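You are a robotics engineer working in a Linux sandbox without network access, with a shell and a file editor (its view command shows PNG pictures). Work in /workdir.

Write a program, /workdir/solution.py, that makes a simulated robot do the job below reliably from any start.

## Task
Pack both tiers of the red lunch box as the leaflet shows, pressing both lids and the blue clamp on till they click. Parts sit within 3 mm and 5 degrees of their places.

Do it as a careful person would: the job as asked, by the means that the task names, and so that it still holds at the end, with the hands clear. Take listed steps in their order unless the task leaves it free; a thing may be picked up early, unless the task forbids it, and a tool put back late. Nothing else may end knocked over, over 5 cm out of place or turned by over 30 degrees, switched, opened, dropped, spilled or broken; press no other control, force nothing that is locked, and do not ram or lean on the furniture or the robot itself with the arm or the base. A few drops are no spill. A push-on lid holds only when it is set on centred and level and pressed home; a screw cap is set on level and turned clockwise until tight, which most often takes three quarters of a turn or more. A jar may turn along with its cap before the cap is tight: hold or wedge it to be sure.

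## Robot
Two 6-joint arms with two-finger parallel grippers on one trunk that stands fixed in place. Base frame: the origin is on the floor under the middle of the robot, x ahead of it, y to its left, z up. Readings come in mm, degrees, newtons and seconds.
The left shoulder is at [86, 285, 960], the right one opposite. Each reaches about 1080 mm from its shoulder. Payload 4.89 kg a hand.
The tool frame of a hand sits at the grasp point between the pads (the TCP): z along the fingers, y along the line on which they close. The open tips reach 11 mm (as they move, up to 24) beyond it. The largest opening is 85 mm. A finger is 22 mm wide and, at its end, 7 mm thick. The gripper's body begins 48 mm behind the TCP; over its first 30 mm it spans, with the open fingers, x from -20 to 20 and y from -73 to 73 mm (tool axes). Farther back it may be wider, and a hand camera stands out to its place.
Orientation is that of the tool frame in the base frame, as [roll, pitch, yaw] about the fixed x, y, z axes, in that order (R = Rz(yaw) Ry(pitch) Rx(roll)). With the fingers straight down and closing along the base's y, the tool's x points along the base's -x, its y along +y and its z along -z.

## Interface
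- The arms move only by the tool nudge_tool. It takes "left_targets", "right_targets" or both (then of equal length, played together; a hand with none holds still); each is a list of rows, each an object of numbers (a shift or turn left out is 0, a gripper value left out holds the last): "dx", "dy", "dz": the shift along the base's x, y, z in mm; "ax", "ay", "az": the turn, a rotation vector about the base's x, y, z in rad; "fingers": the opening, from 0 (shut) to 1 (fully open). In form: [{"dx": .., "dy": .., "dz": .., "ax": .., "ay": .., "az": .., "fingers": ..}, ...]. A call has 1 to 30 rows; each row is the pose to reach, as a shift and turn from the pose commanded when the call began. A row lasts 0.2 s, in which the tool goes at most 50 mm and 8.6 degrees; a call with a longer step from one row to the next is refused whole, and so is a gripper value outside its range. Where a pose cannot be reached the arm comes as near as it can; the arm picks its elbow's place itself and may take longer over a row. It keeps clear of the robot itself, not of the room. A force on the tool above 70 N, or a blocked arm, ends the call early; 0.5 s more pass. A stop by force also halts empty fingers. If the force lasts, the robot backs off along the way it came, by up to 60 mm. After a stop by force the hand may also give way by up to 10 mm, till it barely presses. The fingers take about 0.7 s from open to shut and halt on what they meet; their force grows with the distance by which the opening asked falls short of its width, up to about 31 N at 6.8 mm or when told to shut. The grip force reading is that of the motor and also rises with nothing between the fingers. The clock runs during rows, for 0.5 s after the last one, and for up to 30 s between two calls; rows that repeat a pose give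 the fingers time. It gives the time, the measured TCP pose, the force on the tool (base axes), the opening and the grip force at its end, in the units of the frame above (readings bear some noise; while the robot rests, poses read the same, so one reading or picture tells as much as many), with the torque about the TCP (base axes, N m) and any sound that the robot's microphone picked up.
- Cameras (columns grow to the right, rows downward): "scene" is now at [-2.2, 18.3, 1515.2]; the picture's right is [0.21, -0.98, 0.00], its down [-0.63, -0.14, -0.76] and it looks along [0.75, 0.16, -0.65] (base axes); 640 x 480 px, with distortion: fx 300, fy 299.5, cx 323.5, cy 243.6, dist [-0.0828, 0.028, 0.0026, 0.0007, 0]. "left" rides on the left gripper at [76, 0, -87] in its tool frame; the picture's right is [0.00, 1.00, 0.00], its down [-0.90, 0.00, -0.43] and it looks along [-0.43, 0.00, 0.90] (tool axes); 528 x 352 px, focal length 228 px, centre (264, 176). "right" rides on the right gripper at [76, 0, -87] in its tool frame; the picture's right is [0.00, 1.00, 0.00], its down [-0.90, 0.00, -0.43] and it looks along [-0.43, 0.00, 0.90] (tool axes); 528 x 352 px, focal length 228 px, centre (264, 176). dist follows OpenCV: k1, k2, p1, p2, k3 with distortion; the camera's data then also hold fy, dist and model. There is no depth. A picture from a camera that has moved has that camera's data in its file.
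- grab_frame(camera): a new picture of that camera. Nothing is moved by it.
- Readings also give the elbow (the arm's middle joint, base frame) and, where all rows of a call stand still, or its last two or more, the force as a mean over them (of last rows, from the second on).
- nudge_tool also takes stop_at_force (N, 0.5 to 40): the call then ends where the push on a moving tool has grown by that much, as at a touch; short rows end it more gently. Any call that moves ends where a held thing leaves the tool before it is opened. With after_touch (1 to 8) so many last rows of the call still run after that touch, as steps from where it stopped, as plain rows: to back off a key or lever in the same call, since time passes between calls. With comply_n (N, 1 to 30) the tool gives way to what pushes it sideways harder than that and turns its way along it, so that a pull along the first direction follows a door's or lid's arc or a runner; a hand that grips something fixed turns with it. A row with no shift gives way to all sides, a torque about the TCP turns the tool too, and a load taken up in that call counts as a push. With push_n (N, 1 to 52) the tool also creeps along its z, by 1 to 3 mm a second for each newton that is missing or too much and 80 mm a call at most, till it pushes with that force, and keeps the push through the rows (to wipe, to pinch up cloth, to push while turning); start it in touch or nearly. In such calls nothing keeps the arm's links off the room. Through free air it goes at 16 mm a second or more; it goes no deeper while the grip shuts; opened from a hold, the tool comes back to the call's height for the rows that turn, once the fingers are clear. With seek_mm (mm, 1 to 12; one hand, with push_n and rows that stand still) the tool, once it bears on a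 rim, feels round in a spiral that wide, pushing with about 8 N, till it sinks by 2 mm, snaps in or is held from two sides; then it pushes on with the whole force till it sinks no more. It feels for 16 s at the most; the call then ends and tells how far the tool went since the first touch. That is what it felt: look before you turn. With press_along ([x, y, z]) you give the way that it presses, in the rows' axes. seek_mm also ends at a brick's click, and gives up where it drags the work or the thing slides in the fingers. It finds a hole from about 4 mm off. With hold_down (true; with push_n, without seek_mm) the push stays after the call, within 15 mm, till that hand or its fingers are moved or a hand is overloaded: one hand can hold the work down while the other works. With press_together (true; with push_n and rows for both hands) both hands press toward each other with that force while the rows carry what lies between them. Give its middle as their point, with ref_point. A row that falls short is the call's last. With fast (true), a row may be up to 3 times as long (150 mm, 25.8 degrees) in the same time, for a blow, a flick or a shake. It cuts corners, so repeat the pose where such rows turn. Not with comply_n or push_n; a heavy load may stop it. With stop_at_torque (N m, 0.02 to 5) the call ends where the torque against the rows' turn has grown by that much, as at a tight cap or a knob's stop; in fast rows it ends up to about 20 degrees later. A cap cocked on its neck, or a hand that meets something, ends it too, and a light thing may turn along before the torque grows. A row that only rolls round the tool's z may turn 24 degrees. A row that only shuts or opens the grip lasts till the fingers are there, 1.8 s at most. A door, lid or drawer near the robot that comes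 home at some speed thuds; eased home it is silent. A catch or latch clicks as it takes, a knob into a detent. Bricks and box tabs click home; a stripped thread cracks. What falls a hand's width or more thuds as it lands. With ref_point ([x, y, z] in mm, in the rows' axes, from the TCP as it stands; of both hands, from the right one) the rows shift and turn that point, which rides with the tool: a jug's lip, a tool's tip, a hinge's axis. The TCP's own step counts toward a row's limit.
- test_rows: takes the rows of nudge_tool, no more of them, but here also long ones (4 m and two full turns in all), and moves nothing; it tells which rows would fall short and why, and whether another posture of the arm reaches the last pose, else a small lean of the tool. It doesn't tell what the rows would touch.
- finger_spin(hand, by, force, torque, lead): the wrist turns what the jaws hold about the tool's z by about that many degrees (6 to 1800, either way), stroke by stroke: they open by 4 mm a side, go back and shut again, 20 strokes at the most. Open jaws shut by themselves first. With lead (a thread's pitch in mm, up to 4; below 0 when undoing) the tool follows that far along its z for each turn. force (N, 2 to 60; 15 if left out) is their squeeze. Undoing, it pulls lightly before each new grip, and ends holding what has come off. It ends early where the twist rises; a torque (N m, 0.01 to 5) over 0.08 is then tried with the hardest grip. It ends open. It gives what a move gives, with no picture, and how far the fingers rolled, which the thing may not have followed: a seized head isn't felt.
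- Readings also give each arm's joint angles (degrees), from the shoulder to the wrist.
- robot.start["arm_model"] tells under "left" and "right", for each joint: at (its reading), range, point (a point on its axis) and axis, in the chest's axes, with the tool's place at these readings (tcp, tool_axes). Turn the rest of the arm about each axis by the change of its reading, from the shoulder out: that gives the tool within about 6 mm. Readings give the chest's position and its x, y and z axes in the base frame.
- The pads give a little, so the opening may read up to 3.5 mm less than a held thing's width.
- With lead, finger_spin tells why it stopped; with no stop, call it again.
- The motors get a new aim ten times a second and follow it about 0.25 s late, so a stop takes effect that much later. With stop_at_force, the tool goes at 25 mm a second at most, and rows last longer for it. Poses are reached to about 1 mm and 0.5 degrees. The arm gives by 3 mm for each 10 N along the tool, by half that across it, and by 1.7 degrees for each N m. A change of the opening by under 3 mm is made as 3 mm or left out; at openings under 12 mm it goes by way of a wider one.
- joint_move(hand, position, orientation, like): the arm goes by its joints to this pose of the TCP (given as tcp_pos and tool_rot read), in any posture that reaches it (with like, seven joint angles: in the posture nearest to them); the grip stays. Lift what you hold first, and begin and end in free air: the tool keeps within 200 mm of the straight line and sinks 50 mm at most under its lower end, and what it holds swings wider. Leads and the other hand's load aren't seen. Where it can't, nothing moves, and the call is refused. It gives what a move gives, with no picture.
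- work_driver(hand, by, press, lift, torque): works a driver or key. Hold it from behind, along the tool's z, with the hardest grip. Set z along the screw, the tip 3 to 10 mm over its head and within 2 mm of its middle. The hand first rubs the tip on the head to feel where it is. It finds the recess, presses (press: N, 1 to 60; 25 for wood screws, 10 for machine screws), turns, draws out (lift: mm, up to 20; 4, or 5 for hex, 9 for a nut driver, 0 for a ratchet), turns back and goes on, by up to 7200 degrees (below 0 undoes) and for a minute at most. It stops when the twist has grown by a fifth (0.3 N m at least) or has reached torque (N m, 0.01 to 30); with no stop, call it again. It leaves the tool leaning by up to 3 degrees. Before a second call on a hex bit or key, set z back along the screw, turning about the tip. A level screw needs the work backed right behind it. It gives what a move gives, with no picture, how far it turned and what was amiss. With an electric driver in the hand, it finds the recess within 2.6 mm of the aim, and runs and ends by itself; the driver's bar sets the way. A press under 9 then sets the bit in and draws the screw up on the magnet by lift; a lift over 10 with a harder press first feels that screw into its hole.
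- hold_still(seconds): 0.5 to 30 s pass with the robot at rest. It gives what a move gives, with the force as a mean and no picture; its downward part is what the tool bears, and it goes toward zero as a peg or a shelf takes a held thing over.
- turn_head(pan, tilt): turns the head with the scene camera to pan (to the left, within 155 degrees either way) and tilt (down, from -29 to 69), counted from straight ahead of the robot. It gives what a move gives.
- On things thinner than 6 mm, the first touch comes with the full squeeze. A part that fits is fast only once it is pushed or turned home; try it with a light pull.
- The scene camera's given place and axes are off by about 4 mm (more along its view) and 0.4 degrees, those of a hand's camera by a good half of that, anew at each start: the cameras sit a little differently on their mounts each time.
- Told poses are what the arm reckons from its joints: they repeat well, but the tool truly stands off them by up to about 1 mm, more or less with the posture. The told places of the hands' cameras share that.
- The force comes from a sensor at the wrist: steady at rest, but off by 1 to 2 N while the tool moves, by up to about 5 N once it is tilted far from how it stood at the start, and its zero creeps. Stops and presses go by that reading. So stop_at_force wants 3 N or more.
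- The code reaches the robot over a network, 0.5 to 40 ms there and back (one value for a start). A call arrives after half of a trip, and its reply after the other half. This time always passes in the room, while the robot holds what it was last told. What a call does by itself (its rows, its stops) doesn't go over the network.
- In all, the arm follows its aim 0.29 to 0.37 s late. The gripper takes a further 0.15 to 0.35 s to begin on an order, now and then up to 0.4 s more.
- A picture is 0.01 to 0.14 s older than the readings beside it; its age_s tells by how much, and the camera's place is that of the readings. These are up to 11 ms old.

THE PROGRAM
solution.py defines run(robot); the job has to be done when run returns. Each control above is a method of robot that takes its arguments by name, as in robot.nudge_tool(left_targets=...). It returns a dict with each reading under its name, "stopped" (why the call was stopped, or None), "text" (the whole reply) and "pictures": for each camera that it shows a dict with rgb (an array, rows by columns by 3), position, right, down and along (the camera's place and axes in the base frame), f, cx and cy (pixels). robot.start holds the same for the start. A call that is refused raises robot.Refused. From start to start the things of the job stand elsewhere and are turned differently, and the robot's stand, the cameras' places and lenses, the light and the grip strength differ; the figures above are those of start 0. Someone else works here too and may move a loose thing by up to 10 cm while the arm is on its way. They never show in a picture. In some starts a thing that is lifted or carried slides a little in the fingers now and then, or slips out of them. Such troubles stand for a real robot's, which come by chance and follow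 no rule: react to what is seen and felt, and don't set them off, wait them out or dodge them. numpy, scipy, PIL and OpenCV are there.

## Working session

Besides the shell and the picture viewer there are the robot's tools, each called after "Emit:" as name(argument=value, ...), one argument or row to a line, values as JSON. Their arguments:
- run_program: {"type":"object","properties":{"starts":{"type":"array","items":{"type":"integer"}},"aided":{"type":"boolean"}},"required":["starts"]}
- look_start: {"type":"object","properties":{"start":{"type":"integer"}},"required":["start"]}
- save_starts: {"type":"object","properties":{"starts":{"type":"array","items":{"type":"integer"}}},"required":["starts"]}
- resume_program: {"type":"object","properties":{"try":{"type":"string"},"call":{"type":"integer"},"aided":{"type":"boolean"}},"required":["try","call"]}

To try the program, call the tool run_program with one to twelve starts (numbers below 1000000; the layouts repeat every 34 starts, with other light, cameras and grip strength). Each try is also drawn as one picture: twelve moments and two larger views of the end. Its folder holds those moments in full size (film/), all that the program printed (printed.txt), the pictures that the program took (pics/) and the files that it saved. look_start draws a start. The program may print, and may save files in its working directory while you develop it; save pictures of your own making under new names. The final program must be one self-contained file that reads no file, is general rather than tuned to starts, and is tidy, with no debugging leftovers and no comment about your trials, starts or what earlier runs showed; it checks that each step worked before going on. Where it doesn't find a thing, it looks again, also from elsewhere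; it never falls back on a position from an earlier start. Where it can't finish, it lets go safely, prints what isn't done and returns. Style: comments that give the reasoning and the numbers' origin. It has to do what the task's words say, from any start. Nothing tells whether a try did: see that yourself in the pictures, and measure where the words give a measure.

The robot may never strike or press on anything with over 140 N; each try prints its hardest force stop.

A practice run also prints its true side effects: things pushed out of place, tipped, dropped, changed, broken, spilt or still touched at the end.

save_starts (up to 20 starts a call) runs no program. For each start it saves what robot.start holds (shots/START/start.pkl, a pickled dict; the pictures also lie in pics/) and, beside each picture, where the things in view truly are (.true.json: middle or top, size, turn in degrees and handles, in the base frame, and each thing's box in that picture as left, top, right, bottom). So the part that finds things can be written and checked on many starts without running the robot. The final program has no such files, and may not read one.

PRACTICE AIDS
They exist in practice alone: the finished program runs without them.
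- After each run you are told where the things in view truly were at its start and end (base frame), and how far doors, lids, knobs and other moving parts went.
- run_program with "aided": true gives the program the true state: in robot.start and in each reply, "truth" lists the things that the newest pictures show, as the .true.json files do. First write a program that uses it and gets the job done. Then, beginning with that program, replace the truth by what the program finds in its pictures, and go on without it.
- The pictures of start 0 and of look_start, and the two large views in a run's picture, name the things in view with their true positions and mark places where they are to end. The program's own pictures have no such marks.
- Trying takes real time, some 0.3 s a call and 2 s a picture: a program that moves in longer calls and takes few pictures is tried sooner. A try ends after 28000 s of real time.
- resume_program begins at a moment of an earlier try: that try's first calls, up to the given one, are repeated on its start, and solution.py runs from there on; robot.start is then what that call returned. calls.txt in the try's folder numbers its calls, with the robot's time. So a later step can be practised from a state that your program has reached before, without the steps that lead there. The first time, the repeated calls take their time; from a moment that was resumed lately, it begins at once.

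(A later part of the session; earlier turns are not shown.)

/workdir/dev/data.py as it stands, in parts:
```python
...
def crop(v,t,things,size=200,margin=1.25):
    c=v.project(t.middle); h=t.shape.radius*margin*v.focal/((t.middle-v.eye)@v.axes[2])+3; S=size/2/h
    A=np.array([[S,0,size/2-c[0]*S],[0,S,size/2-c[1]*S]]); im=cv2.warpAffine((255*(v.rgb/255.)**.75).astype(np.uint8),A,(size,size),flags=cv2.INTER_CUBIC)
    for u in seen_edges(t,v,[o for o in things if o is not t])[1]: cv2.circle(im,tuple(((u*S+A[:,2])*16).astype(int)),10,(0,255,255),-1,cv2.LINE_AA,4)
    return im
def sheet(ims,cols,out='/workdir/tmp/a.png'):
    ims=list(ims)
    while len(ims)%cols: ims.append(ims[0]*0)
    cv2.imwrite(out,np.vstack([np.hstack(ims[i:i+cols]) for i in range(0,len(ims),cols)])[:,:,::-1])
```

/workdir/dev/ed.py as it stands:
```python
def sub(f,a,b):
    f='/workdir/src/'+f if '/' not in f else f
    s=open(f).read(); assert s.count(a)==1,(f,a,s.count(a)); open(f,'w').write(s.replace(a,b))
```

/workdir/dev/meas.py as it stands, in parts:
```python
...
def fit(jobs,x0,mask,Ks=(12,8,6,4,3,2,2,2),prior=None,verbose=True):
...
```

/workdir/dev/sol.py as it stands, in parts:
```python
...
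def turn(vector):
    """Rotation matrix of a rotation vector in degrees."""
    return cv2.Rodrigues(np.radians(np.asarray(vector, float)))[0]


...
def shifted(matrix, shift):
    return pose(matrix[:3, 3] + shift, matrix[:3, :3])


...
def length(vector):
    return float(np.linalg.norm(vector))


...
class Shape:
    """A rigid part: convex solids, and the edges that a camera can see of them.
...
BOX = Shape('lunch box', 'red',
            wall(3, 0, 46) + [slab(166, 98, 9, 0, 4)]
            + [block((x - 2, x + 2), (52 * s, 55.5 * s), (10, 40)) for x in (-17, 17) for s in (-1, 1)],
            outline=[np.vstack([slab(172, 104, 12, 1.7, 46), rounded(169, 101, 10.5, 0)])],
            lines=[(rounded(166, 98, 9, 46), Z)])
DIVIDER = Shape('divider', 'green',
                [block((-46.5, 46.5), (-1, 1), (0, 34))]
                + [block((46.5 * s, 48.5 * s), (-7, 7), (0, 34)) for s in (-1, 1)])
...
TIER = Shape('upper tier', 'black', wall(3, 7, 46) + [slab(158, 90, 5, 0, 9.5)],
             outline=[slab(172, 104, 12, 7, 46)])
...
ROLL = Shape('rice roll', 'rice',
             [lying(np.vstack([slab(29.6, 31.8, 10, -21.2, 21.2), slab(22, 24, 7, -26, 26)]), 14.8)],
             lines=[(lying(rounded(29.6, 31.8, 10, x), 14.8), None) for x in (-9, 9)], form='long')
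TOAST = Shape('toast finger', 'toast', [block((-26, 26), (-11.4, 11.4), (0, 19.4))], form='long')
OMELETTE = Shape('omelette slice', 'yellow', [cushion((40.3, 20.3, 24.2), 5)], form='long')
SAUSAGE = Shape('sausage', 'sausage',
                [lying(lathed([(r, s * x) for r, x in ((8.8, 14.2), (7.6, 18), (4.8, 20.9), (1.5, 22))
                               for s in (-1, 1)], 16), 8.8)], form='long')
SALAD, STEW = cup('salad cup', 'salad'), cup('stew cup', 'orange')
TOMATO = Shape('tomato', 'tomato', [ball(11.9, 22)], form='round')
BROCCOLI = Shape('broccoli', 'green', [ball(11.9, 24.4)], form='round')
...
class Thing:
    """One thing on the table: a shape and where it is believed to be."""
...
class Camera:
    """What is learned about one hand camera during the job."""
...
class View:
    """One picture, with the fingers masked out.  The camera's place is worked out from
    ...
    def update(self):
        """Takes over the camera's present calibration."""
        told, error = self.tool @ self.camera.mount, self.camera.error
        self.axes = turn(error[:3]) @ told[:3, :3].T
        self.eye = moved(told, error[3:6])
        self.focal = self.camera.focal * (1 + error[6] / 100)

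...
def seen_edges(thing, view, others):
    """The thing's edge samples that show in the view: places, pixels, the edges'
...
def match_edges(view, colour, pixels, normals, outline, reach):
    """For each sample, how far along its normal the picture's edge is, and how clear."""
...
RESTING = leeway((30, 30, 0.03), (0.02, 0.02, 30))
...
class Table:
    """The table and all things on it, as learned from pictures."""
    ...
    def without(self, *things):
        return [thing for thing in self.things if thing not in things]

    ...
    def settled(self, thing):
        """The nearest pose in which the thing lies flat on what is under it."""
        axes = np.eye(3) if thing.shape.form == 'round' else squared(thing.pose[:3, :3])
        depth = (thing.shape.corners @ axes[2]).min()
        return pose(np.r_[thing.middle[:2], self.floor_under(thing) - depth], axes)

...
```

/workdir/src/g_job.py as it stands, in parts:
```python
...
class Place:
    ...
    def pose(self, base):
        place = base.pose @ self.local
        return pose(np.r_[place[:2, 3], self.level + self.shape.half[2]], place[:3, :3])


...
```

View /workdir/tmp/a.png

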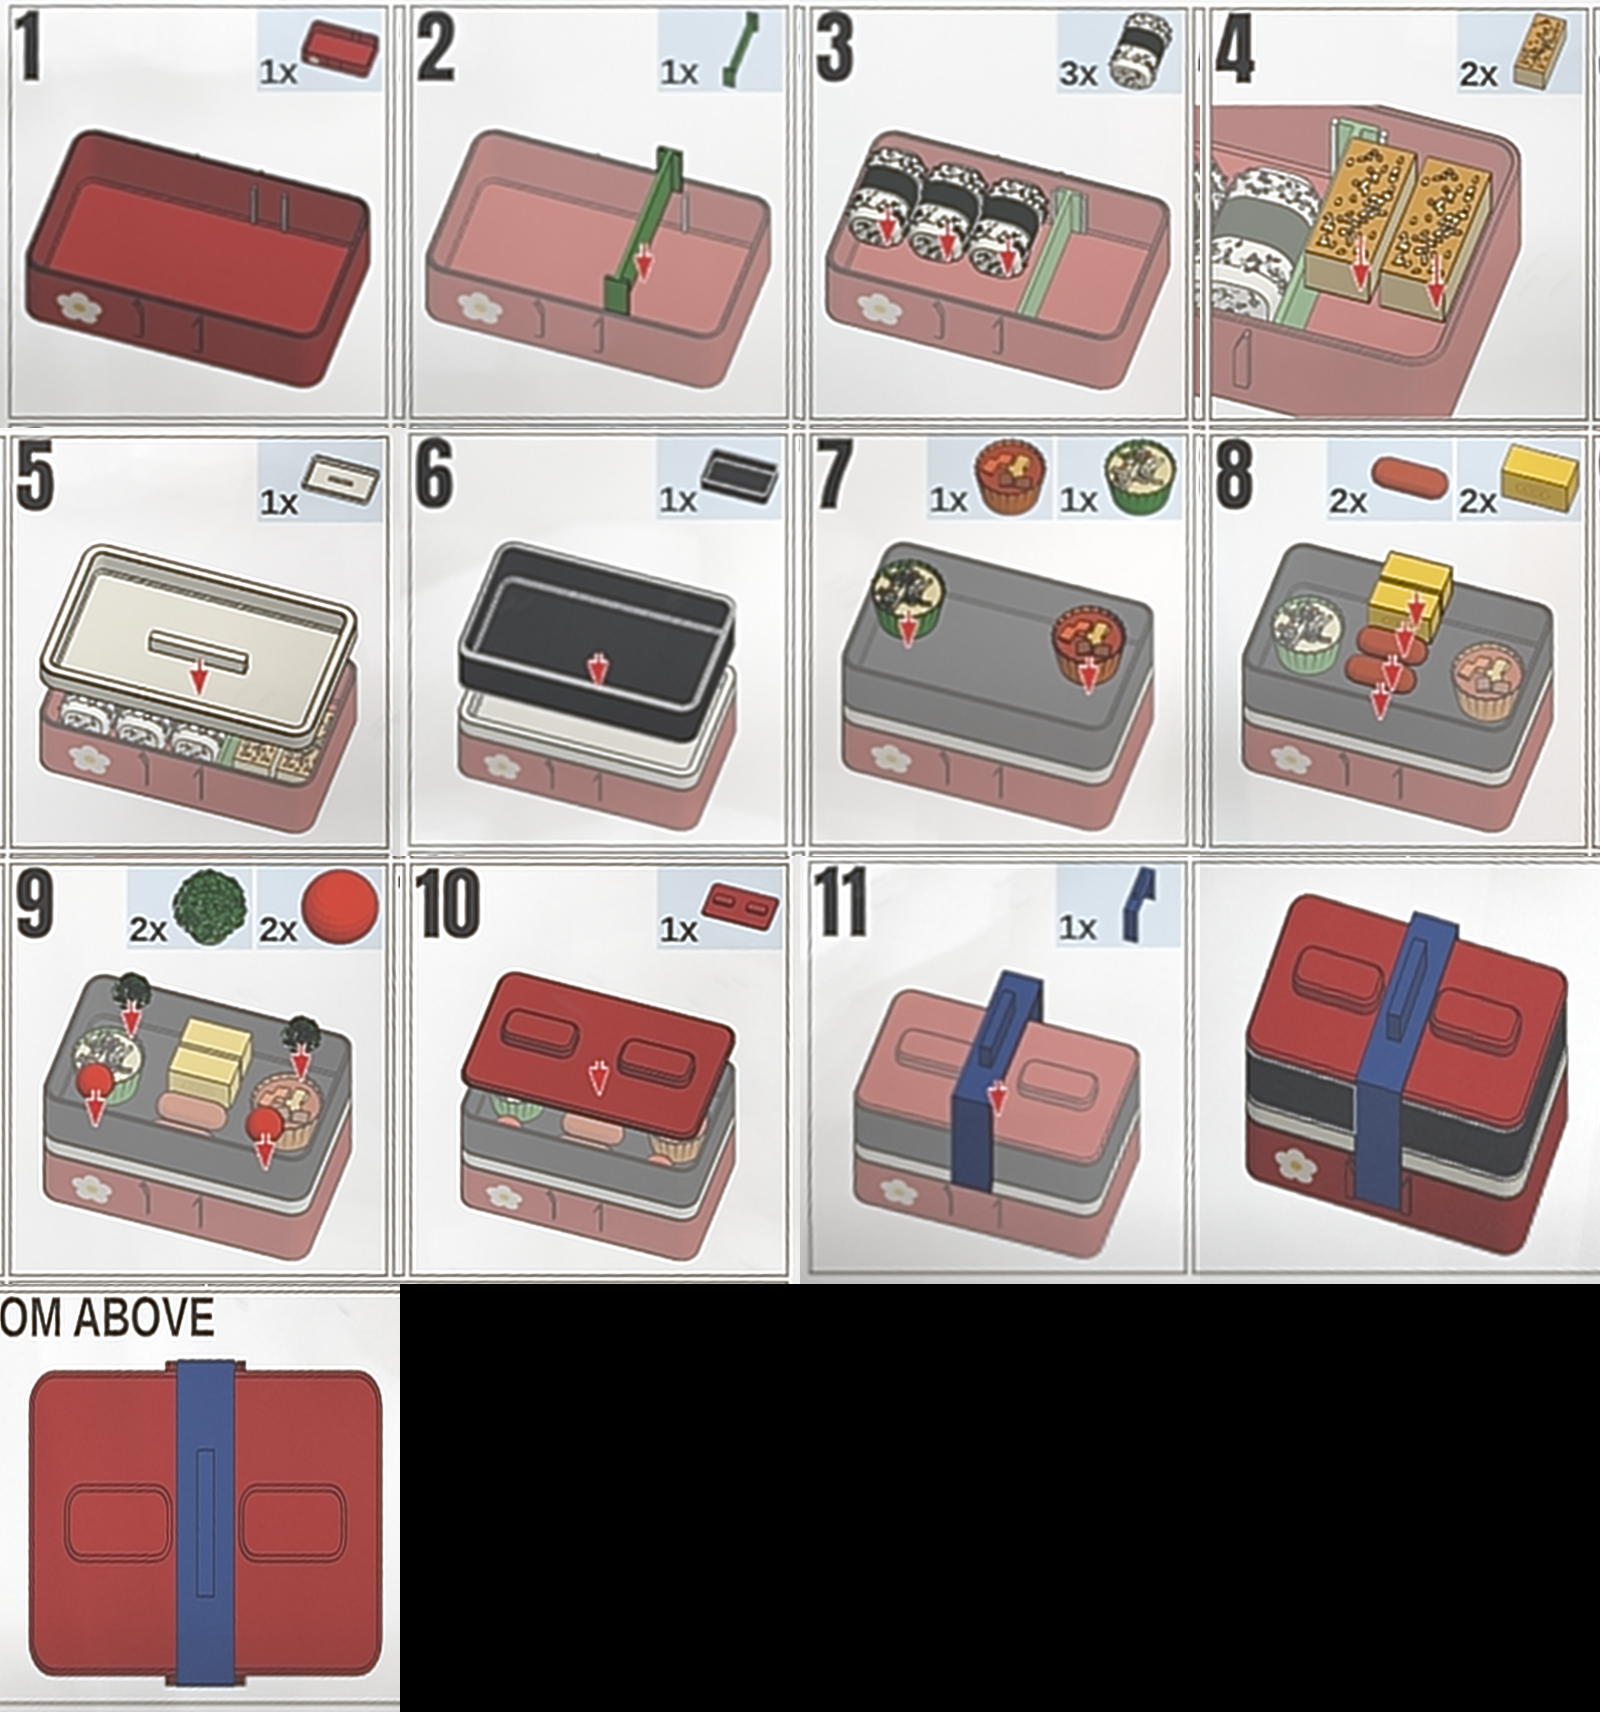

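```bash
cd /workdir/dev; cat > ev.py <<'EOF'
from data import *
np.set_printoptions(suppress=True, precision=2, linewidth=200)
SH={s.name:s for s in vars(sol).values() if isinstance(s,Shape)}
NAME = {'lunch box': BOX, 'box divider': DIVIDER, 'side dish tier': TIER, 'rice roll': ROLL, 'sesame toast finger': TOAST, 'salad cup': SALAD, 'stew cup': STEW, 'omelette slice': OMELETTE, 'small sausage': SAUSAGE, 'cherry tomato': TOMATO, 'broccoli floret': BROCCOLI}
class Run:
    def __init__(s,name):
        s.dir=f'/workdir/runs/{name}'; s.name=name; s.d=pickle.load(open(s.dir+'/events.pkl','rb')); s.cams={}
        for k,v in s.d['cameras'].items():
            c=Camera.__new__(Camera); c.__dict__.update(v); s.cams[k]=c
        s.events=s.d['events']
    def view(s,n,side,tool,op):
        v=View(cv2.imread(f'{s.dir}/pics/{n:03d}_{side}.png')[:,:,::-1].copy(),s.cams[side],tool,op); v.number=n; return v
    def load(s,e):
        T=Table(); T.inside=s.d['inside']; T.edge=s.d['edge']
        for n,p,k in e['things']:
            t=Thing(SH[n],p); t.packed=k; T.things.append(t)
        T.board=T.things[0]
        return T,(T.things[e['subject']] if e['subject'] is not None else None),[s.view(*v) for v in e['views']]
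    def select(s,kind,name=None):
        return [e for e in s.events if e['kind']==kind and e['subject'] is not None and name in (None,e['things'][e['subject']][0])]
def true(e,thing):
    c=[t for t in e['truth'] if NAME.get(t['name']) is thing.shape]
    return min(c,key=lambda t:length(thing.middle-t['centre'])) if c else None
def runs(*pats):
    return [Run(os.path.basename(d)) for p in pats for d in sorted(glob.glob(f'/workdir/runs/{p}*')) if os.path.exists(d+'/events.pkl')]
EOF
cat > e1.py <<'EOF'
from ev import *
ims=[]
for r in runs('012'):
    es=[e for e in r.select('locate','rice roll') if e['radius']==15]
    for e in es[:1]+es[2:3]:
        T,t,vs=r.load(e); tr=true(e,t)
        if tr['tilt']%180>1: continue
        t.pose=T.settled(t); fit([t],vs,[RESTING],T.without(t),(4,3,2,1.5))
        print(r.name,tr,t.middle-tr['centre'])
        ims+=[crop(v,t,T.things,300,1.1) for v in vs]
sheet(ims[:18],6)
EOF
python e1.py; cat meas.py
```

```text
# development only: parametric multi-view fit to measure the parts
import numpy as np, cv2, pickle, glob
from scipy.spatial.transform import Rotation as Rot
from scipy.optimize import least_squares
def rr(L,W,r,zs,n=5,c=(0,0)):
    o=[]
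    for z in np.atleast_1d(zs):
      for sx,sy,a0 in [(1,1,0),(-1,1,90),(-1,-1,180),(1,-1,270)]:
        for a in np.radians(np.linspace(a0,a0+90,n)): o.append([c[0]+sx*(L/2-r)+r*np.cos(a),c[1]+sy*(W/2-r)+r*np.sin(a),z])
    return np.array(o)
def bx(x0,x1,y0,y1,z0,z1): return np.array([[x,y,z] for x in (x0,x1) for y in (y0,y1) for z in (z0,z1)],float)
def cam(p,e):
    M=np.array([p['right'],p['down'],p['along']]); 
    return Rot.from_rotvec(e[:3]/200).as_matrix()@M, np.array(p['position'])+M.T@e[3:6]
def proj(p,e,X):
    M,o=cam(p,e); Y=(X-o)@M.T; f=p['f']*(1+(e[6]/200 if len(e)>6 else 0))
    return Y[:,:2]/Y[:,2:]*f+[p['cx']-.5,p['cy']-.5]
def place(X,q): return X@Rot.from_euler('z',q[2],degrees=True).as_matrix().T+[q[0],q[1],730]
def fmask(ps):
    g=np.percentile(np.array([p['rgb'].mean(2) for p in ps]),85,axis=0)
    return cv2.erode((g>105).astype(np.uint8),np.ones((7,7)))
def sil(p,e,pieces,mask):
    # samples as (piece, i, j, t), normals
    uvs=[proj(p,e,X) for X in pieces]; hs=[cv2.convexHull(u.astype(np.float32),returnPoints=False)[:,0] for u in uvs]
    S=[];N=[];U=[]; off=np.cumsum([0]+[len(X) for X in pieces])
    for k,(u,h) in enumerate(zip(uvs,hs)):
        c=u[h].mean(0)
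        for i,j in zip(h,np.roll(h,-1)):
            d=u[j]-u[i]; l=np.linalg.norm(d)
            if l<1.5: continue
            n=np.array([d[1],-d[0]])/l
            if n@(u[i]-c)<0: n=-n
            m=max(1,int(l/3))
            for t in (np.arange(m)+.5)/m:
                q=u[i]+t*d
                if not(5<q[0]<522 and 5<q[1]<346) or not mask[int(q[1]),int(q[0])]: continue
                if any(kk!=k and cv2.pointPolygonTest(uvs[kk][hs[kk]].astype(np.float32),tuple(q+n*2),True)>-1 for kk in range(len(pieces))): continue
                S.append((off[k]+i,off[k]+j,t));N.append(n);U.append(q)
    return np.array(S),np.array(N),np.array(U)
def edge(p,U,N,K,wl):
    t=np.arange(-K-1,K+1.01,.5); im=p['rgb'].astype(np.float32); T=N[:,::-1]*[1,-1]
    C=0
    for s in (-1,0,1):
        Q=(U[:,None]+t[None,:,None]*N[:,None]+s*T[:,None]).astype(np.float32)
        C=C+cv2.remap(im,Q[...,0],Q[...,1],cv2.INTER_LINEAR)/3
    D=C[:,2:]-C[:,:-2]; t=t[1:-1]
    G=np.sqrt(wl*D.mean(2)**2+(D[...,0]-D[...,1])**2+(D[...,:2].mean(2)-D[...,2])**2)
    i=np.argmax((G*np.exp(-.5*(t/K)**2))[:,1:-1],1)+1; r=np.arange(len(U)); a,b,c=G[r,i-1],G[r,i],G[r,i+1]
    ok=(b>=a)&(b>=c)&(b>6)
    return t[i]+.25*(a-c)/np.minimum(a-2*b+c,-1e-6)*ok,ok
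def fit(jobs,x0,mask,Ks=(12,8,6,4,3,2,2,2),prior=None,verbose=True):
    # jobs: (pic, fn(x)->pieces in world, wl); x is a dict
    keys=[k for k in x0 if not k.startswith('_')]; x=dict(x0)
    E=lambda x:np.array([x[f'e{i}'] for i in range(7)])
    for K in Ks:
        obs=[]
        for p,fn,wl in jobs:
            S,N,U=sil(p,E(x),fn(x),mask)
            if len(S)==0: continue
            d,ok=edge(p,U,N,K,wl); obs.append((p,fn,S[ok],N[ok],(U+N*d[:,None])[ok]))
        def res(v):
            y=dict(x); y.update(zip(keys,v)); o=[]; cache={}
            for p,fn,S,N,U in obs:
                if fn not in cache: cache[fn]=np.vstack(fn(y))
                V=cache[fn]; X=V[S[:,0].astype(int)]*(1-S[:,2:])+V[S[:,1].astype(int)]*S[:,2:]
                o.append(((proj(p,E(y),X)-U)*N).sum(1))
            return np.concatenate(o+[(v-np.array([x0[k] for k in keys]))*np.array([(prior or {}).get(k,.05) for k in keys])])
        r=least_squares(res,[x[k] for k in keys],loss='cauchy',f_scale=K/6,max_nfev=12); x.update(zip(keys,r.x))
    if verbose: print('n',len(r.fun),'mad',np.median(abs(r.fun)).round(3),' '.join(f'{k}={x[k]:.2f}' for k in keys))
    return x
def draw(p,e,pieces,S=3,loops=()):
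    im=cv2.resize((255*(p['rgb']/255.)**.75).astype(np.uint8),None,fx=S,fy=S,interpolation=cv2.INTER_CUBIC); allu=[]
    for X in list(pieces)+list(loops):
        u=(proj(p,e,X)+.5)*S-.5; allu.append(u)
        h=cv2.convexHull((u*16).astype(np.int32)); cv2.polylines(im,[h],True,(0,255,255),1,cv2.LINE_AA,4)
    return im,np.vstack(allu)
def sheet(items,out,cols=3,size=520):
    ims=[]
    for im,u in items:
        c=(u.min(0)+u.max(0))/2; h=(u.max(0)-u.min(0)).max()/2+20
        A=np.array([[size/2/h,0,size/2-c[0]*size/2/h],[0,size/2/h,size/2-c[1]*size/2/h]]); ims.append(cv2.warpAffine(im,A,(size,size),flags=cv2.INTER_AREA))
    while len(ims)%cols: ims.append(ims[0]*0)
    cv2.imwrite(out,np.vstack([np.hstack(ims[i:i+cols]) for i in range(0,len(ims),cols)])[:,:,::-1])[ WARN:0@0.787] global loadsave.cpp:275 findDecoder imread_('/workdir/runs/012_start34/pics/093_left.png'): can't open/read file: check file path/integrity
Traceback (most recent call last):
  File "/workdir/dev/e1.py", line 6, in <module>
    T,t,vs=r.load(e); tr=true(e,t)
           ~~~~~~^^^
  File "/workdir/dev/ev.py", line 18, in load
    return T,(T.things[e['subject']] if e['subject'] is not None else None),[s.view(*v) for v in e['views']]
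                                                                             ~~~~~~^^^^
  File "/workdir/dev/ev.py", line 12, in view
    v=View(cv2.imread(f'{s.dir}/pics/{n:03d}_{side}.png')[:,:,::-1].copy(),s.cams[side],tool,op); v.number=n; return v
           ~~~~~~~~~~~~~~~~~~~~~~~~~~~~~~~~~~~~~~~~~~~~~~^^^^^^^^^^
TypeError: 'NoneType' object is not subscriptable
```

View /workdir/tmp/a.png

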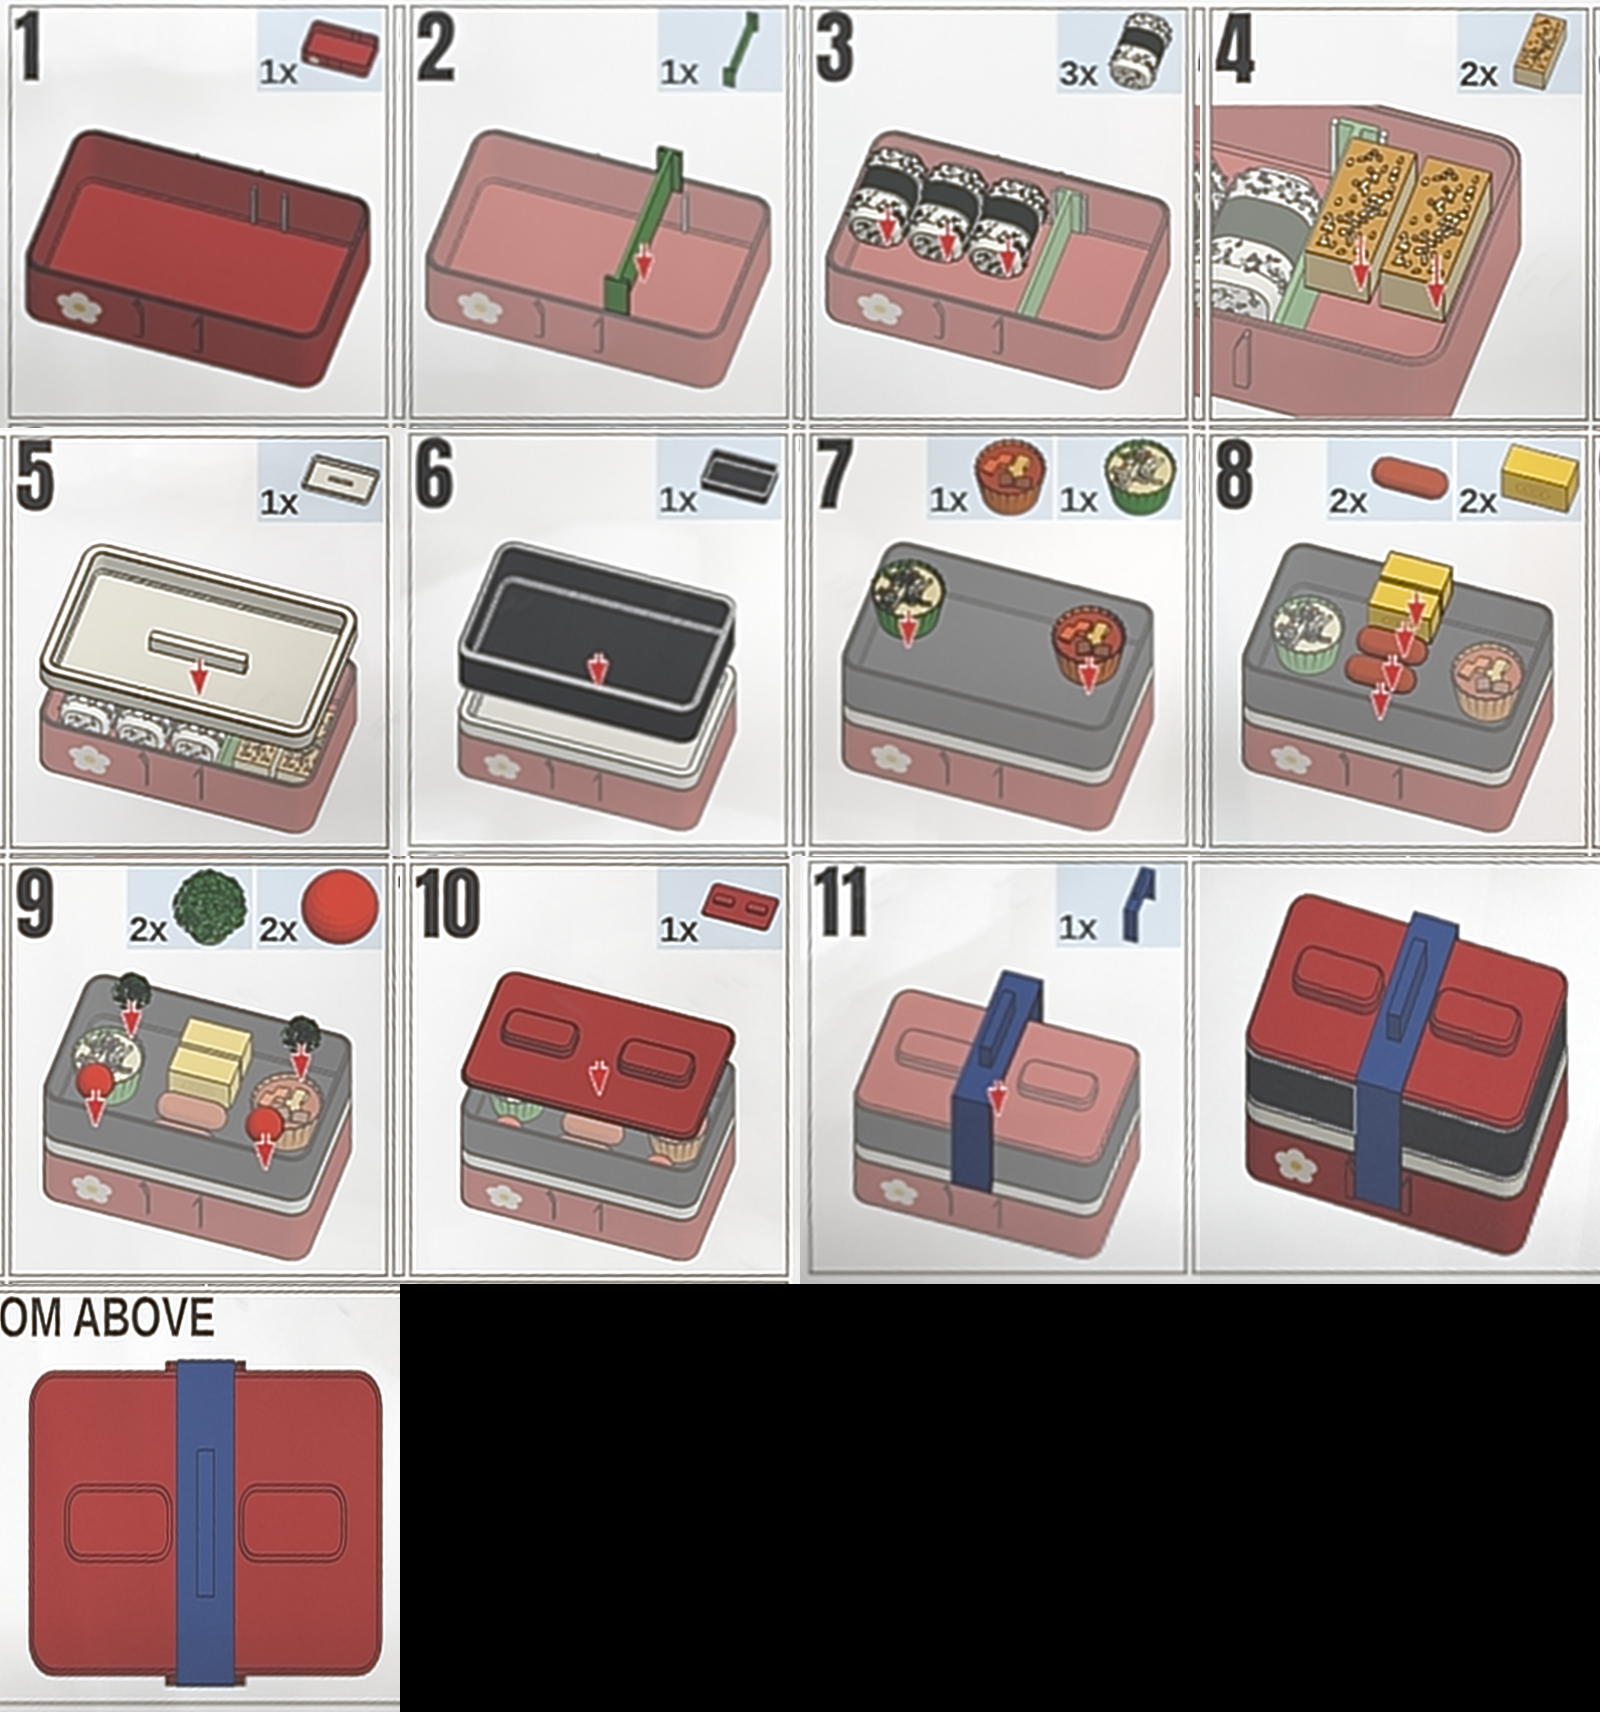

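```bash
cd /workdir; ls runs/012_start34/pics | grep png | head -30 | tr '\n' ' '; ls runs/012_start34/pics | grep -c png; head -12 runs/012_start34/calls.txt | cut -c1-150; grep -c grab runs/012_start34/calls.txt; du -sh runs/012_start34; df -h . | tail -1
```

```text
000_left.png 000_right.png 000_scene.png 005_left.png 008_left.png 010_left.png 013_left.png 015_left.png 018_left.png 020_left.png 023_left.png 025_left.png 028_left.png 032_right.png 034_right.png 037_right.png 039_right.png 042_right.png 044_right.png 047_right.png 049_right.png 052_right.png 054_right.png 076_left.png 079_left.png 082_left.png 091_left.png 110_left.png 112_left.png 114_left.png 94
1 2.5 s nudge_tool
2 6.1 s nudge_tool
3 10.2 s nudge_tool
4 10.2 s grab_frame
5 12.9 s nudge_tool
6 12.9 s grab_frame
7 15.6 s nudge_tool
8 15.6 s grab_frame
9 19.3 s nudge_tool
10 19.3 s grab_frame
11 21.8 s nudge_tool
12 21.8 s grab_frame
91
31M	runs/012_start34
/dev/vda        252G  2.2G   79G   3% /
```

```bash
cd /workdir/dev; python - <<'EOF'
from ed import sub
sub('/workdir/dev/ev.py',"""        s.events=s.d['events']
""","""        s.events=s.d['events']
        files=sorted((f for f in glob.glob(s.dir+'/pics/*.png') if not os.path.basename(f).startswith('000')),key=lambda f:int(os.path.basename(f).split('_')[0]))
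        grabs=[int(l.split()[0]) for l in open(s.dir+'/calls.txt') if 'grab_frame' in l]
        s.files=dict(zip(grabs[::-1],files[::-1]))
""")
sub('/workdir/dev/ev.py',"f'{s.dir}/pics/{n:03d}_{side}.png'","s.files[n]")
EOF
python e1.py
```

```text
012_start34 {'name': 'rice roll', 'centre': [951.0, 115.0, 745.0], 'size': [32.0, 52.0, 30.0], 'yaw': 38.0, 'tilt': 0, 'foot_top_z': [730.0, 760.0]} [ 0.47  0.53 -0.18]
012_start34 {'name': 'rice roll', 'centre': [730.0, -286.0, 745.0], 'size': [32.0, 52.0, 30.0], 'yaw': -9.0, 'tilt': 0, 'foot_top_z': [730.0, 760.0]} [-0.24  0.46 -0.18]
012_start36 {'name': 'rice roll', 'centre': [921.0, 187.0, 745.0], 'size': [32.0, 52.0, 30.0], 'yaw': -88.0, 'tilt': 0, 'foot_top_z': [730.0, 760.0]} [ 0.33 -0.39 -0.18]
012_start36 {'name': 'rice roll', 'centre': [799.0, 28.0, 757.0], 'size': [32.0, 52.0, 30.0], 'yaw': 56.0, 'tilt': 0, 'foot_top_z': [742.0, 772.0]} [ 0.29 -0.14 -0.18]
012_start37 {'name': 'rice roll', 'centre': [865.0, -177.0, 757.0], 'size': [32.0, 52.0, 30.0], 'yaw': 164.0, 'tilt': 0, 'foot_top_z': [742.0, 772.0]} [-0.74  0.32 -0.17]
012_start37 {'name': 'rice roll', 'centre': [965.0, -326.0, 745.0], 'size': [32.0, 52.0, 30.0], 'yaw': -10.0, 'tilt': 0, 'foot_top_z': [730.0, 760.0]} [-0.2   0.33 -0.18]
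```

View /workdir/tmp/a.png

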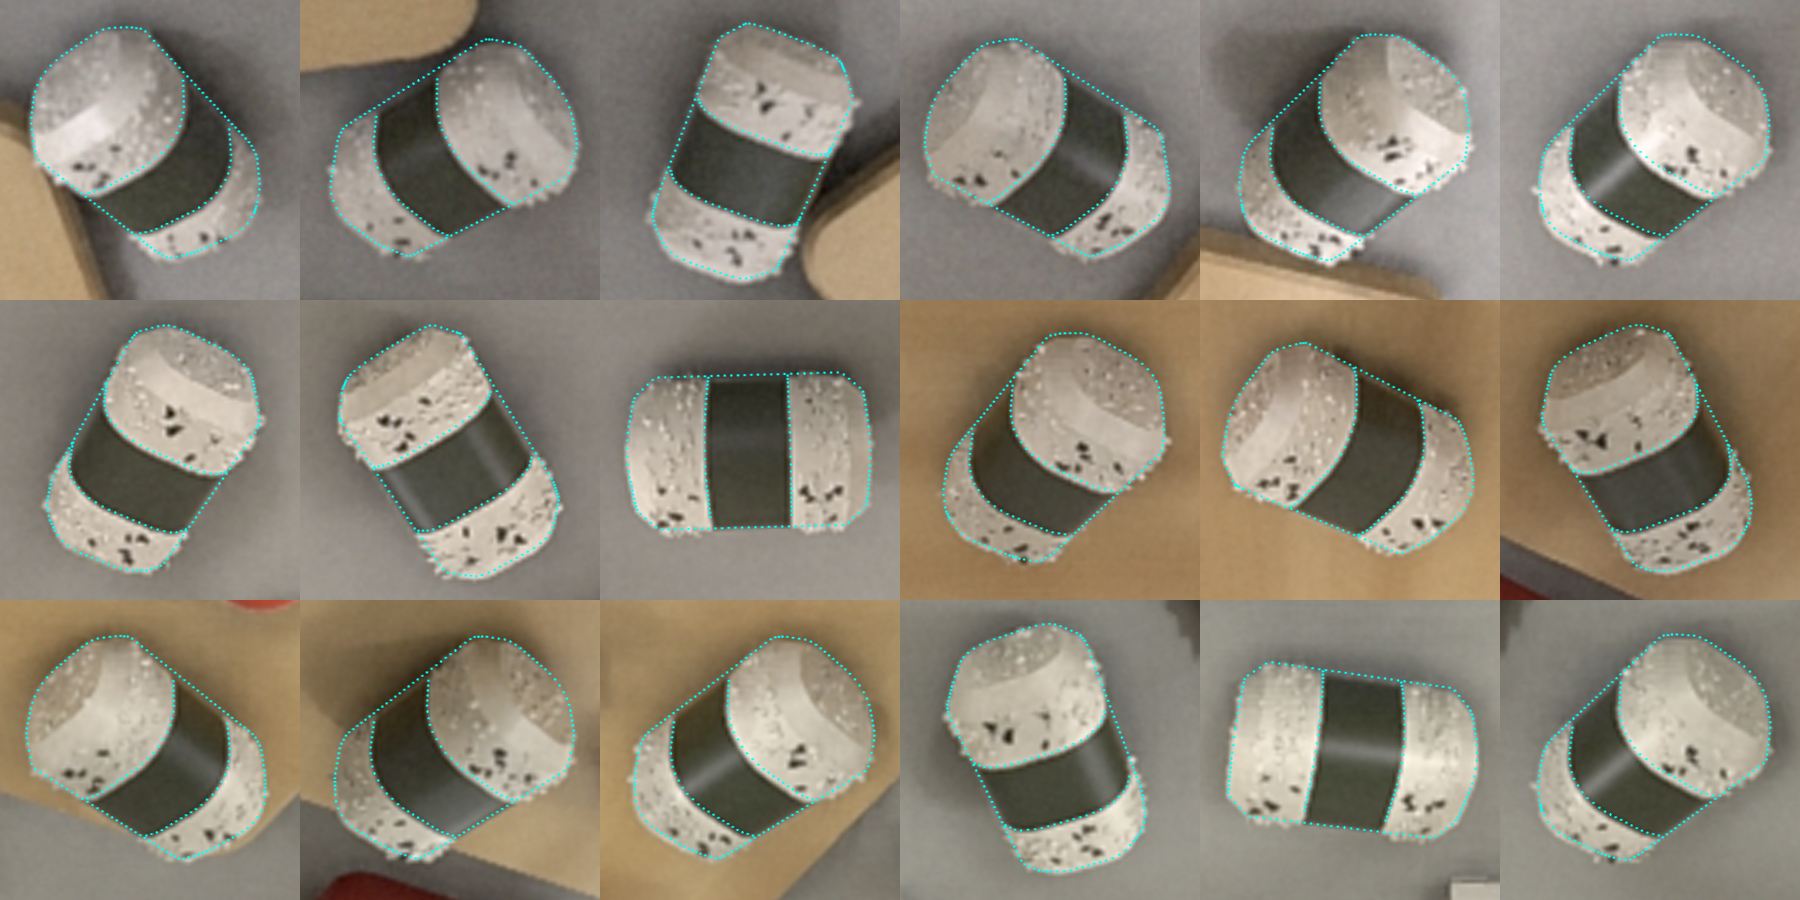

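```bash
cd /workdir/dev; cat > shapefit.py <<'EOF'
from ev import *
from scipy.optimize import minimize
def shapefit(make,x0,steps,cases,rounds=3):
    # cases: (table, thing, views); coordinate search on the mean squared edge miss
    x=np.array(x0,float)
    def score(x):
        sh=make(*x); tot=0;n=0
        for T,t,vs in cases:
            u=Thing(sh,t.pose.copy()); u.pose[2,3]+=sh.half[2]-t.shape.half[2]
            for v in vs:
                p,px,nr,sp,ol=seen_edges(u,v,T.without(t))
                if len(p)<6: continue
                m,c=match_edges(v,sh.colour,px,nr,ol,2)
                tot+=(np.sqrt(c)/(1+(m/.5)**2))@sp; n+=sp.sum()
        return tot/n
    for r in range(rounds):
        best=score(x)
        for k in range(len(x)):
            for s in (1,-1):
                while True:
                    y=x.copy(); y[k]+=s*steps[k]/(1+r); sc=score(y)
                    if sc<=best: break
                    x,best=y,sc
        print(x,best,flush=True)
        sh=make(*x)
        for T,t,vs in cases:
            t.pose=shifted(t.pose,Z*(sh.half[2]-t.shape.half[2])); t.shape=sh; fit([t],vs,[RESTING],T.without(t),(2,1.5))
    return x
EOF
cat > e2.py <<'EOF'
from shapefit import *
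cases=[]
for r in runs('012'):
    n=0
    for e in r.select('locate','rice roll'):
        if e['radius']!=15 or e['things'][e['subject']][2]: continue
        T,t,vs=r.load(e); tr=true(e,t)
        if not tr or tr['tilt']>0 or n>3 or length(t.middle-tr['centre'])>5: continue
        t.pose=pose(tr['centre'],turn(Z*(tr['yaw']+90)));t.pose=T.settled(t); fit([t],vs,[RESTING],T.without(t),(4,3,2,1.5)); cases.append((T,t,vs)); n+=1
print(len(cases))
def oval(x,w,h,n,zc):
    a=np.linspace(0,2*np.pi,24,endpoint=False); f=lambda v:np.sign(v)*np.abs(v)**(2/n)
    return np.c_[np.full(24,x),w*f(np.cos(a)),zc+h*f(np.sin(a))]
def make(w,h,n,x1,x2,k,band):
    return Shape('rice roll','rice',[np.vstack([oval(s*x,w-d,h-d,n,h) for s in (-1,1) for x,d in ((x1,0),(x2,k))])],lines=[(oval(s*band,w,h,n,h),None) for s in (-1,1)],form='long')
shapefit(make,[16,15,2.8,21.2,26,3.9,9],[.3,.3,.2,.6,.3,.6,.2],cases)
EOF
time python e2.py
```

```text
12
[16.3 15.6  2.6 21.2 26.   3.9  8.6] 0.5736843509485386
[16.3 15.6  2.6 21.2 26.   3.9  8.7] 0.6089998351226549
[16.3  15.6   2.67 21.   26.    3.9   8.7 ] 0.6150468882882447
real	0m5.349s
user	0m5.316s
sys	0m0.228s
```

```bash
cd /workdir; grep -n "MOVE\|took\|!\|let go\|Trying\|check" runs/012_start34/printed.txt | cut -c1-170 | head -75
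```

```text
3:[61 130s] MOVE divider left -> place c0.0 g0.0 w2 lean 0>0 tilt 0>0
4:[68 143s]   took: opening 2.7 grip 25.5 F [-0.5 -0.2 -0.5]
10:[82 170s]   let go at bottom 5.4 F [-0.5 -0.4  1.5] opening 2.7>18.0
13:[89 184s]   check divider ok [-0.5 -0.1 -0. ] turn 0.4 TRUE [-1.  -0.7 -0. ] tilt 0
15:[96 200s] MOVE rice roll left -> place c3.6 g0.8 w52 lean 15>10 tilt 5>0
16:[104 216s]   took: opening 45.2 grip 2.8 F [ 0.6 -0.1 -1. ]
19:[108 225s]   let go at bottom 3.6 F [-0.5  0.2  1.8] opening 45.6>62.0
22:[118 242s]   check rice roll ok [ 0.6 -0.7  1.7] turn 1.8 TRUE [ 0.7 -1.5 -0. ] tilt 0
24:[127 264s] MOVE rice roll left -> place c5.5 g1.4 w52 lean 21>20 tilt 1>0
25:[136 284s]   took: opening 45.2 grip 3.2 F [ 0.8  0.8 -0.6]
28:[140 295s]   let go at bottom 6.5 F [ 0.7  0.4 -1.4] opening 45.2>62.0
31:[150 312s]   check rice roll ok [-1.7  0.8  1.6] turn 2.1 TRUE [-1.3  0.2 -0. ] tilt 0
33:[158 334s] MOVE rice roll right -> [816.  -20.  757.9] c15.0 g0.0 w52 lean 0>0 tilt 90>90
34:[165 347s]   took: opening 45.2 grip 3.1 F [ 0.3  0.1 -0.2]
36:[170 358s]   let go at bottom 12.7 F [0.5 0.3 2.9] opening 45.2>68.0
38:[179 372s] MOVE rice roll right -> [816.  -20.  757.9] c25.5 g0.8 w52 lean 48>40 tilt 178>90
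39:[185 385s]    ! None stopped in row 4 (right hand): the held thing left the tool; the commanded pose is now the measured one
40:[186 386s]   took: opening 45.9 grip 2.5 F [0.1 0.5 0.2]
42:[191 400s]   let go at bottom 13.3 F [0.5 0.4 1.8] opening 45.9>68.0
44:[201 420s] MOVE rice roll right -> [816.  -20.  756.8] c11.0 g0.8 w52 lean 50>40 tilt 90>0
45:[209 439s]   took: opening 45.6 grip 3.1 F [ 1.   1.  -0.3]
47:[213 447s]   let go at bottom 13.3 F [-1.   0.4  4.6] opening 45.9>68.0
49:[222 463s] MOVE rice roll left -> place c0.9 g0.0 w52 lean 1>0 tilt 1>0
50:[231 484s]    ! None stopped in row 4 (left hand): the held thing left the tool; the commanded pose is now the measured one
51:[232 485s]   took: opening 45.6 grip 0.8 F [ 1.2  0.9 -0.1]
54:[236 494s]   let go at bottom 3.8 F [0.2 0.8 0. ] opening 45.9>62.0
57:[247 519s]   check rice roll OFF [-0.  -0.6  2.2] turn 8.2 TRUE [-0.3  0.6 -0. ] tilt 0
58:[247 519s] MOVE rice roll left -> place c2.9 g0.0 w52 lean 8>0 tilt 8>0
59:[255 534s]    ! None stopped in row 3 (left hand): the held thing left the tool; the commanded pose is now the measured one
60:Trying again: the left arm was stopped in row 3 (left hand): the held thing left the tool; the commanded pose is now the measured one.
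61:[257 540s]   let go at bottom 2.0 F [ 0.1  0.9 -0.5] opening 45.2>68.0
63:[267 560s] MOVE rice roll left -> place c0.9 g0.0 w52 lean 0>0 tilt 0>0
64:[273 572s]    ! None stopped in row 4 (left hand): the held thing left the tool; the commanded pose is now the measured one
65:[274 574s]   took: opening 45.2 grip 1.2 F [ 0.3  0.7 -0.8]
68:[278 582s]   let go at bottom 3.8 F [-0.6  1.   1.8] opening 45.2>62.0
71:[289 607s]   check rice roll OFF [ 0.4 -0.3 -0.5] turn 89.4 TRUE [ 1.6 -0.5 -0. ] tilt 0
72:[289 607s] MOVE rice roll left -> [888.  404.  745.9] c17.3 g0.8 w52 lean 3>0 tilt 91>90
73:[297 624s]   took: opening 44.9 grip 1.5 F [ 1.   1.1 -0.5]
75:[301 632s]   let go at bottom -1.2 F [-0.2  0.1 -0.1] opening 44.9>68.0
77:[310 648s] MOVE rice roll left -> place c1.0 g0.0 w52 lean 0>0 tilt 0>0
78:[317 660s]   took: opening 45.2 grip 1.1 F [-0.1  0.7 -0.5]
81:[321 671s]   let go at bottom 4.1 F [0.4 0.  1.6] opening 45.2>62.0
84:[332 694s]   check rice roll OFF [-1.5 -0.2  2. ] turn 83.5 TRUE [-1.5 -1.3 -0. ] tilt 0
85:[332 694s] MOVE rice roll left -> [884.  344.  745.9] c16.7 g0.0 w52 lean 4>10 tilt 96>90
86:[340 711s]   took: opening 43.9 grip 2.0 F [-0.5  1.3  0. ]
88:[344 718s]   let go at bottom 0.3 F [ 0.3 -0.1  3.1] opening 43.9>68.0
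90:[353 736s] MOVE rice roll left -> place c1.0 g0.0 w52 lean 3>0 tilt 3>0
91:[360 752s]    ! None stopped in row 4 (left hand): the held thing left the tool; the commanded pose is now the measured one
92:[361 753s]   took: opening 45.6 grip 0.0 F [ 0.6  0.1 -0.3]
95:[365 763s]   let go at bottom 3.7 F [-0.5  0.4  1.3] opening 43.5>62.0
```

```bash
cd /workdir; for s in 37 38; do grep "took\|MOVE rice\|!" runs/012_start$s/printed.txt | cut -c1-130 | head -50; done; grep -h -i "roll" runs/01[01]_start28/printed.txt runs/009_start28/printed.txt | head -30 | cut -c1-200
```

```text
[68 144s]   took: opening 2.8 grip 18.3 F [ 0.1  0.1 -1. ]
[91 186s]   took: opening 2.8 grip 18.2 F [ 0.2  0.4 -0.2]
[121 248s] MOVE rice roll right -> place c1.6 g0.8 w52 lean 1>0 tilt 1>0
[128 262s]   took: opening 44.0 grip 4.8 F [ 1.  -0.2 -0.7]
[154 323s] MOVE rice roll right -> place c2.0 g0.8 w52 lean 9>10 tilt 1>0
[161 335s]   took: opening 44.0 grip 4.1 F [ 0.4 -0.6  0.2]
[162 338s]    ! None stopped in row 13 (right hand): the held thing left the tool; the commanded pose is now the measured one
[231 464s] MOVE rice roll right -> place c0.8 g0.0 w52 lean 1>0 tilt 1>0
[238 478s]    ! None stopped in row 4 (right hand): the held thing left the tool; the commanded pose is now the measured one
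[239 480s]   took: opening 44.8 grip 1.6 F [-0.1 -1.1 -0.7]
[253 508s] MOVE rice roll left -> place c2.0 g0.8 w52 lean 0>0 tilt 0>0
[263 530s]   took: opening 43.5 grip 2.7 F [ 0.   0.1 -1.2]
[277 558s] MOVE rice roll left -> place c2.0 g0.8 w52 lean 0>0 tilt 0>0
[284 573s]    ! None stopped in row 4 (left hand): the held thing left the tool; the commanded pose is now the measured one
[285 575s]   took: opening 44.8 grip 0.2 F [ 0.5 -0.1 -0.1]
[315 636s] MOVE rice roll left -> place c3.3 g0.8 w52 lean 7>0 tilt 7>0
[323 653s]   took: opening 42.8 grip 3.0 F [-0.2  0.2 -1.1]
[337 681s] MOVE rice roll left -> [672.   32.  745.9] c16.6 g0.8 w52 lean 0>0 tilt 90>90
[344 693s]   took: opening 43.5 grip 2.4 F [-0.1  0.1 -0.8]
[359 725s] MOVE rice roll left -> place c0.8 g0.0 w52 lean 0>0 tilt 0>0
[367 742s]   took: opening 43.5 grip 2.8 F [ 0.5  0.  -0.7]
[381 773s] MOVE rice roll left -> place c2.8 g0.8 w52 lean 1>10 tilt 10>0
[389 792s]   took: opening 42.8 grip 3.4 F [ 0.3  0.1 -1.1]
[404 828s] MOVE rice roll left -> place c2.8 g0.8 w52 lean 8>0 tilt 8>0
[412 845s]   took: opening 44.0 grip 2.9 F [ 0.1 -0.1 -0.7]
[427 877s] MOVE rice roll right -> [640.   84.  745.9] c35.4 g1.4 w52 lean 30>60 tilt 180>90
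[436 898s]    ! None stopped in row 4 (right hand): the held thing left the tool; the commanded pose is now the measured one
[437 899s]   took: opening 45.2 grip 1.4 F [ 1.  -0.1 -1.4]
[67 141s]   took: opening 2.8 grip 38.4 F [-0.2  0.7 -0.6]
[85 176s]   took: opening 2.8 grip 38.3 F [ 0.1  0.7 -0.3]
[103 212s]   took: opening 2.8 grip 38.6 F [-0.1  0.6 -0.5]
[121 248s]   took: opening 2.8 grip 38.4 F [0.  0.2 0.1]
[122 249s]    ! None stopped in row 4 (left hand): the held thing left the tool; the commanded pose is now the measured one
[138 278s]   took: opening 2.8 grip 38.3 F [-0.1  0.9  0.2]
[156 314s]   took: opening 2.8 grip 38.6 F [-0.1  0.9 -0.4]
[174 350s]   took: opening 2.8 grip 38.5 F [-0.6  0.7 -0.2]
[192 385s]   took: opening 2.8 grip 38.7 F [-0.7  1.3 -0.3]
[268 494s]   took: opening 2.8 grip 38.7 F [ 0.1  0.4 -0.5]
[286 530s]   took: opening 2.8 grip 38.8 F [-0.1  0.8 -0.4]
```

```bash
cd /workdir/dev; cat > e3.py <<'EOF'
from ev import *
for r in runs('012_start34','012_start37'):
    last=None
    for e in r.events:
        s=sorted({(str(t['size']),)+tuple(k for k in t if k not in('name','centre','size','yaw','tilt','foot_top_z')) for t in e['truth'] if t['name']=='rice roll'})
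        if s!=last: print(r.name,e['call'],s)
        last=s
EOF
python e3.py | head -30; ls ../runs/009_start28 ../runs/010_start28 ../runs/011_start28; head -50 ../runs/009_start28/printed.txt | cut -c1-200
```

```text
012_start34 61 [('[32.0, 52.0, 30.0]',)]
012_start37 61 [('[32.0, 52.0, 30.0]',)]
../runs/009_start28:
T.pkl
calls.txt
diag_56.pkl
edge_56.pkl
film
film.png
front_56.pkl
own_0.pkl
own_30.pkl
own_56.pkl
own_85.pkl
pics
printed.txt
side_0.pkl
side_30.pkl
side_56.pkl
side_85.pkl
solution.py

../runs/010_start28:
calls.txt
clamp_grip.pkl
clamp_over.pkl
clamp_pre.pkl
div_after.pkl
div_grip.pkl
div_over.pkl
div_pre.pkl
div_touch.pkl
film
film.png
pics
printed.txt
red_after.pkl
red_grip.pkl
red_over.pkl
red_pre.pkl
red_touch.pkl
solution.py
tier_after.pkl
tier_grip.pkl
tier_over.pkl
tier_pre.pkl
tier_touch.pkl
white_after.pkl
white_grip.pkl
white_over.pkl
white_pre.pkl
white_touch.pkl

../runs/011_start28:
calls.txt
clamp_after.pkl
clamp_grip.pkl
clamp_look-50.pkl
clamp_look30.pkl
clamp_over.pkl
clamp_touch.pkl
div_after.pkl
div_grip.pkl
div_look-50.pkl
div_look30.pkl
div_over.pkl
div_touch.pkl
film
film.png
pics
printed.txt
red_after.pkl
red_grip.pkl
red_look-50.pkl
red_look30.pkl
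red_over.pkl
red_touch.pkl
solution.py
tier_after.pkl
tier_grip.pkl
tier_look-50.pkl
tier_look30.pkl
tier_over.pkl
tier_touch.pkl
white_after.pkl
white_grip.pkl
white_look-50.pkl
white_look30.pkl
white_over.pkl
white_touch.pkl
[ 600.           67.36626015 1101.35139404] {'D': np.float64(619.6343495450566), 'psi': np.float64(20.955477748906322), 'q7': np.float64(-65.07563249469048), 'J4': array([ 509.31351314, -104.43450152,
[ 600.           42.37707345 1068.87475955] {'D': np.float64(519.4217480761755), 'psi': np.float64(11.607795239761769), 'q7': np.float64(-66.01775394344709), 'J4': array([ 508.63285529, -191.04748439,
85 85.3
56 56.4
30 30.4
0 0.0
[ 600.          -27.58083947 1071.31888897] {'D': np.float64(499.00791948807995), 'psi': np.float64(4.587817578911502), 'q7': np.float64(-80.14142129056204), 'J4': array([ 501.47666372, -250.14337691,
```

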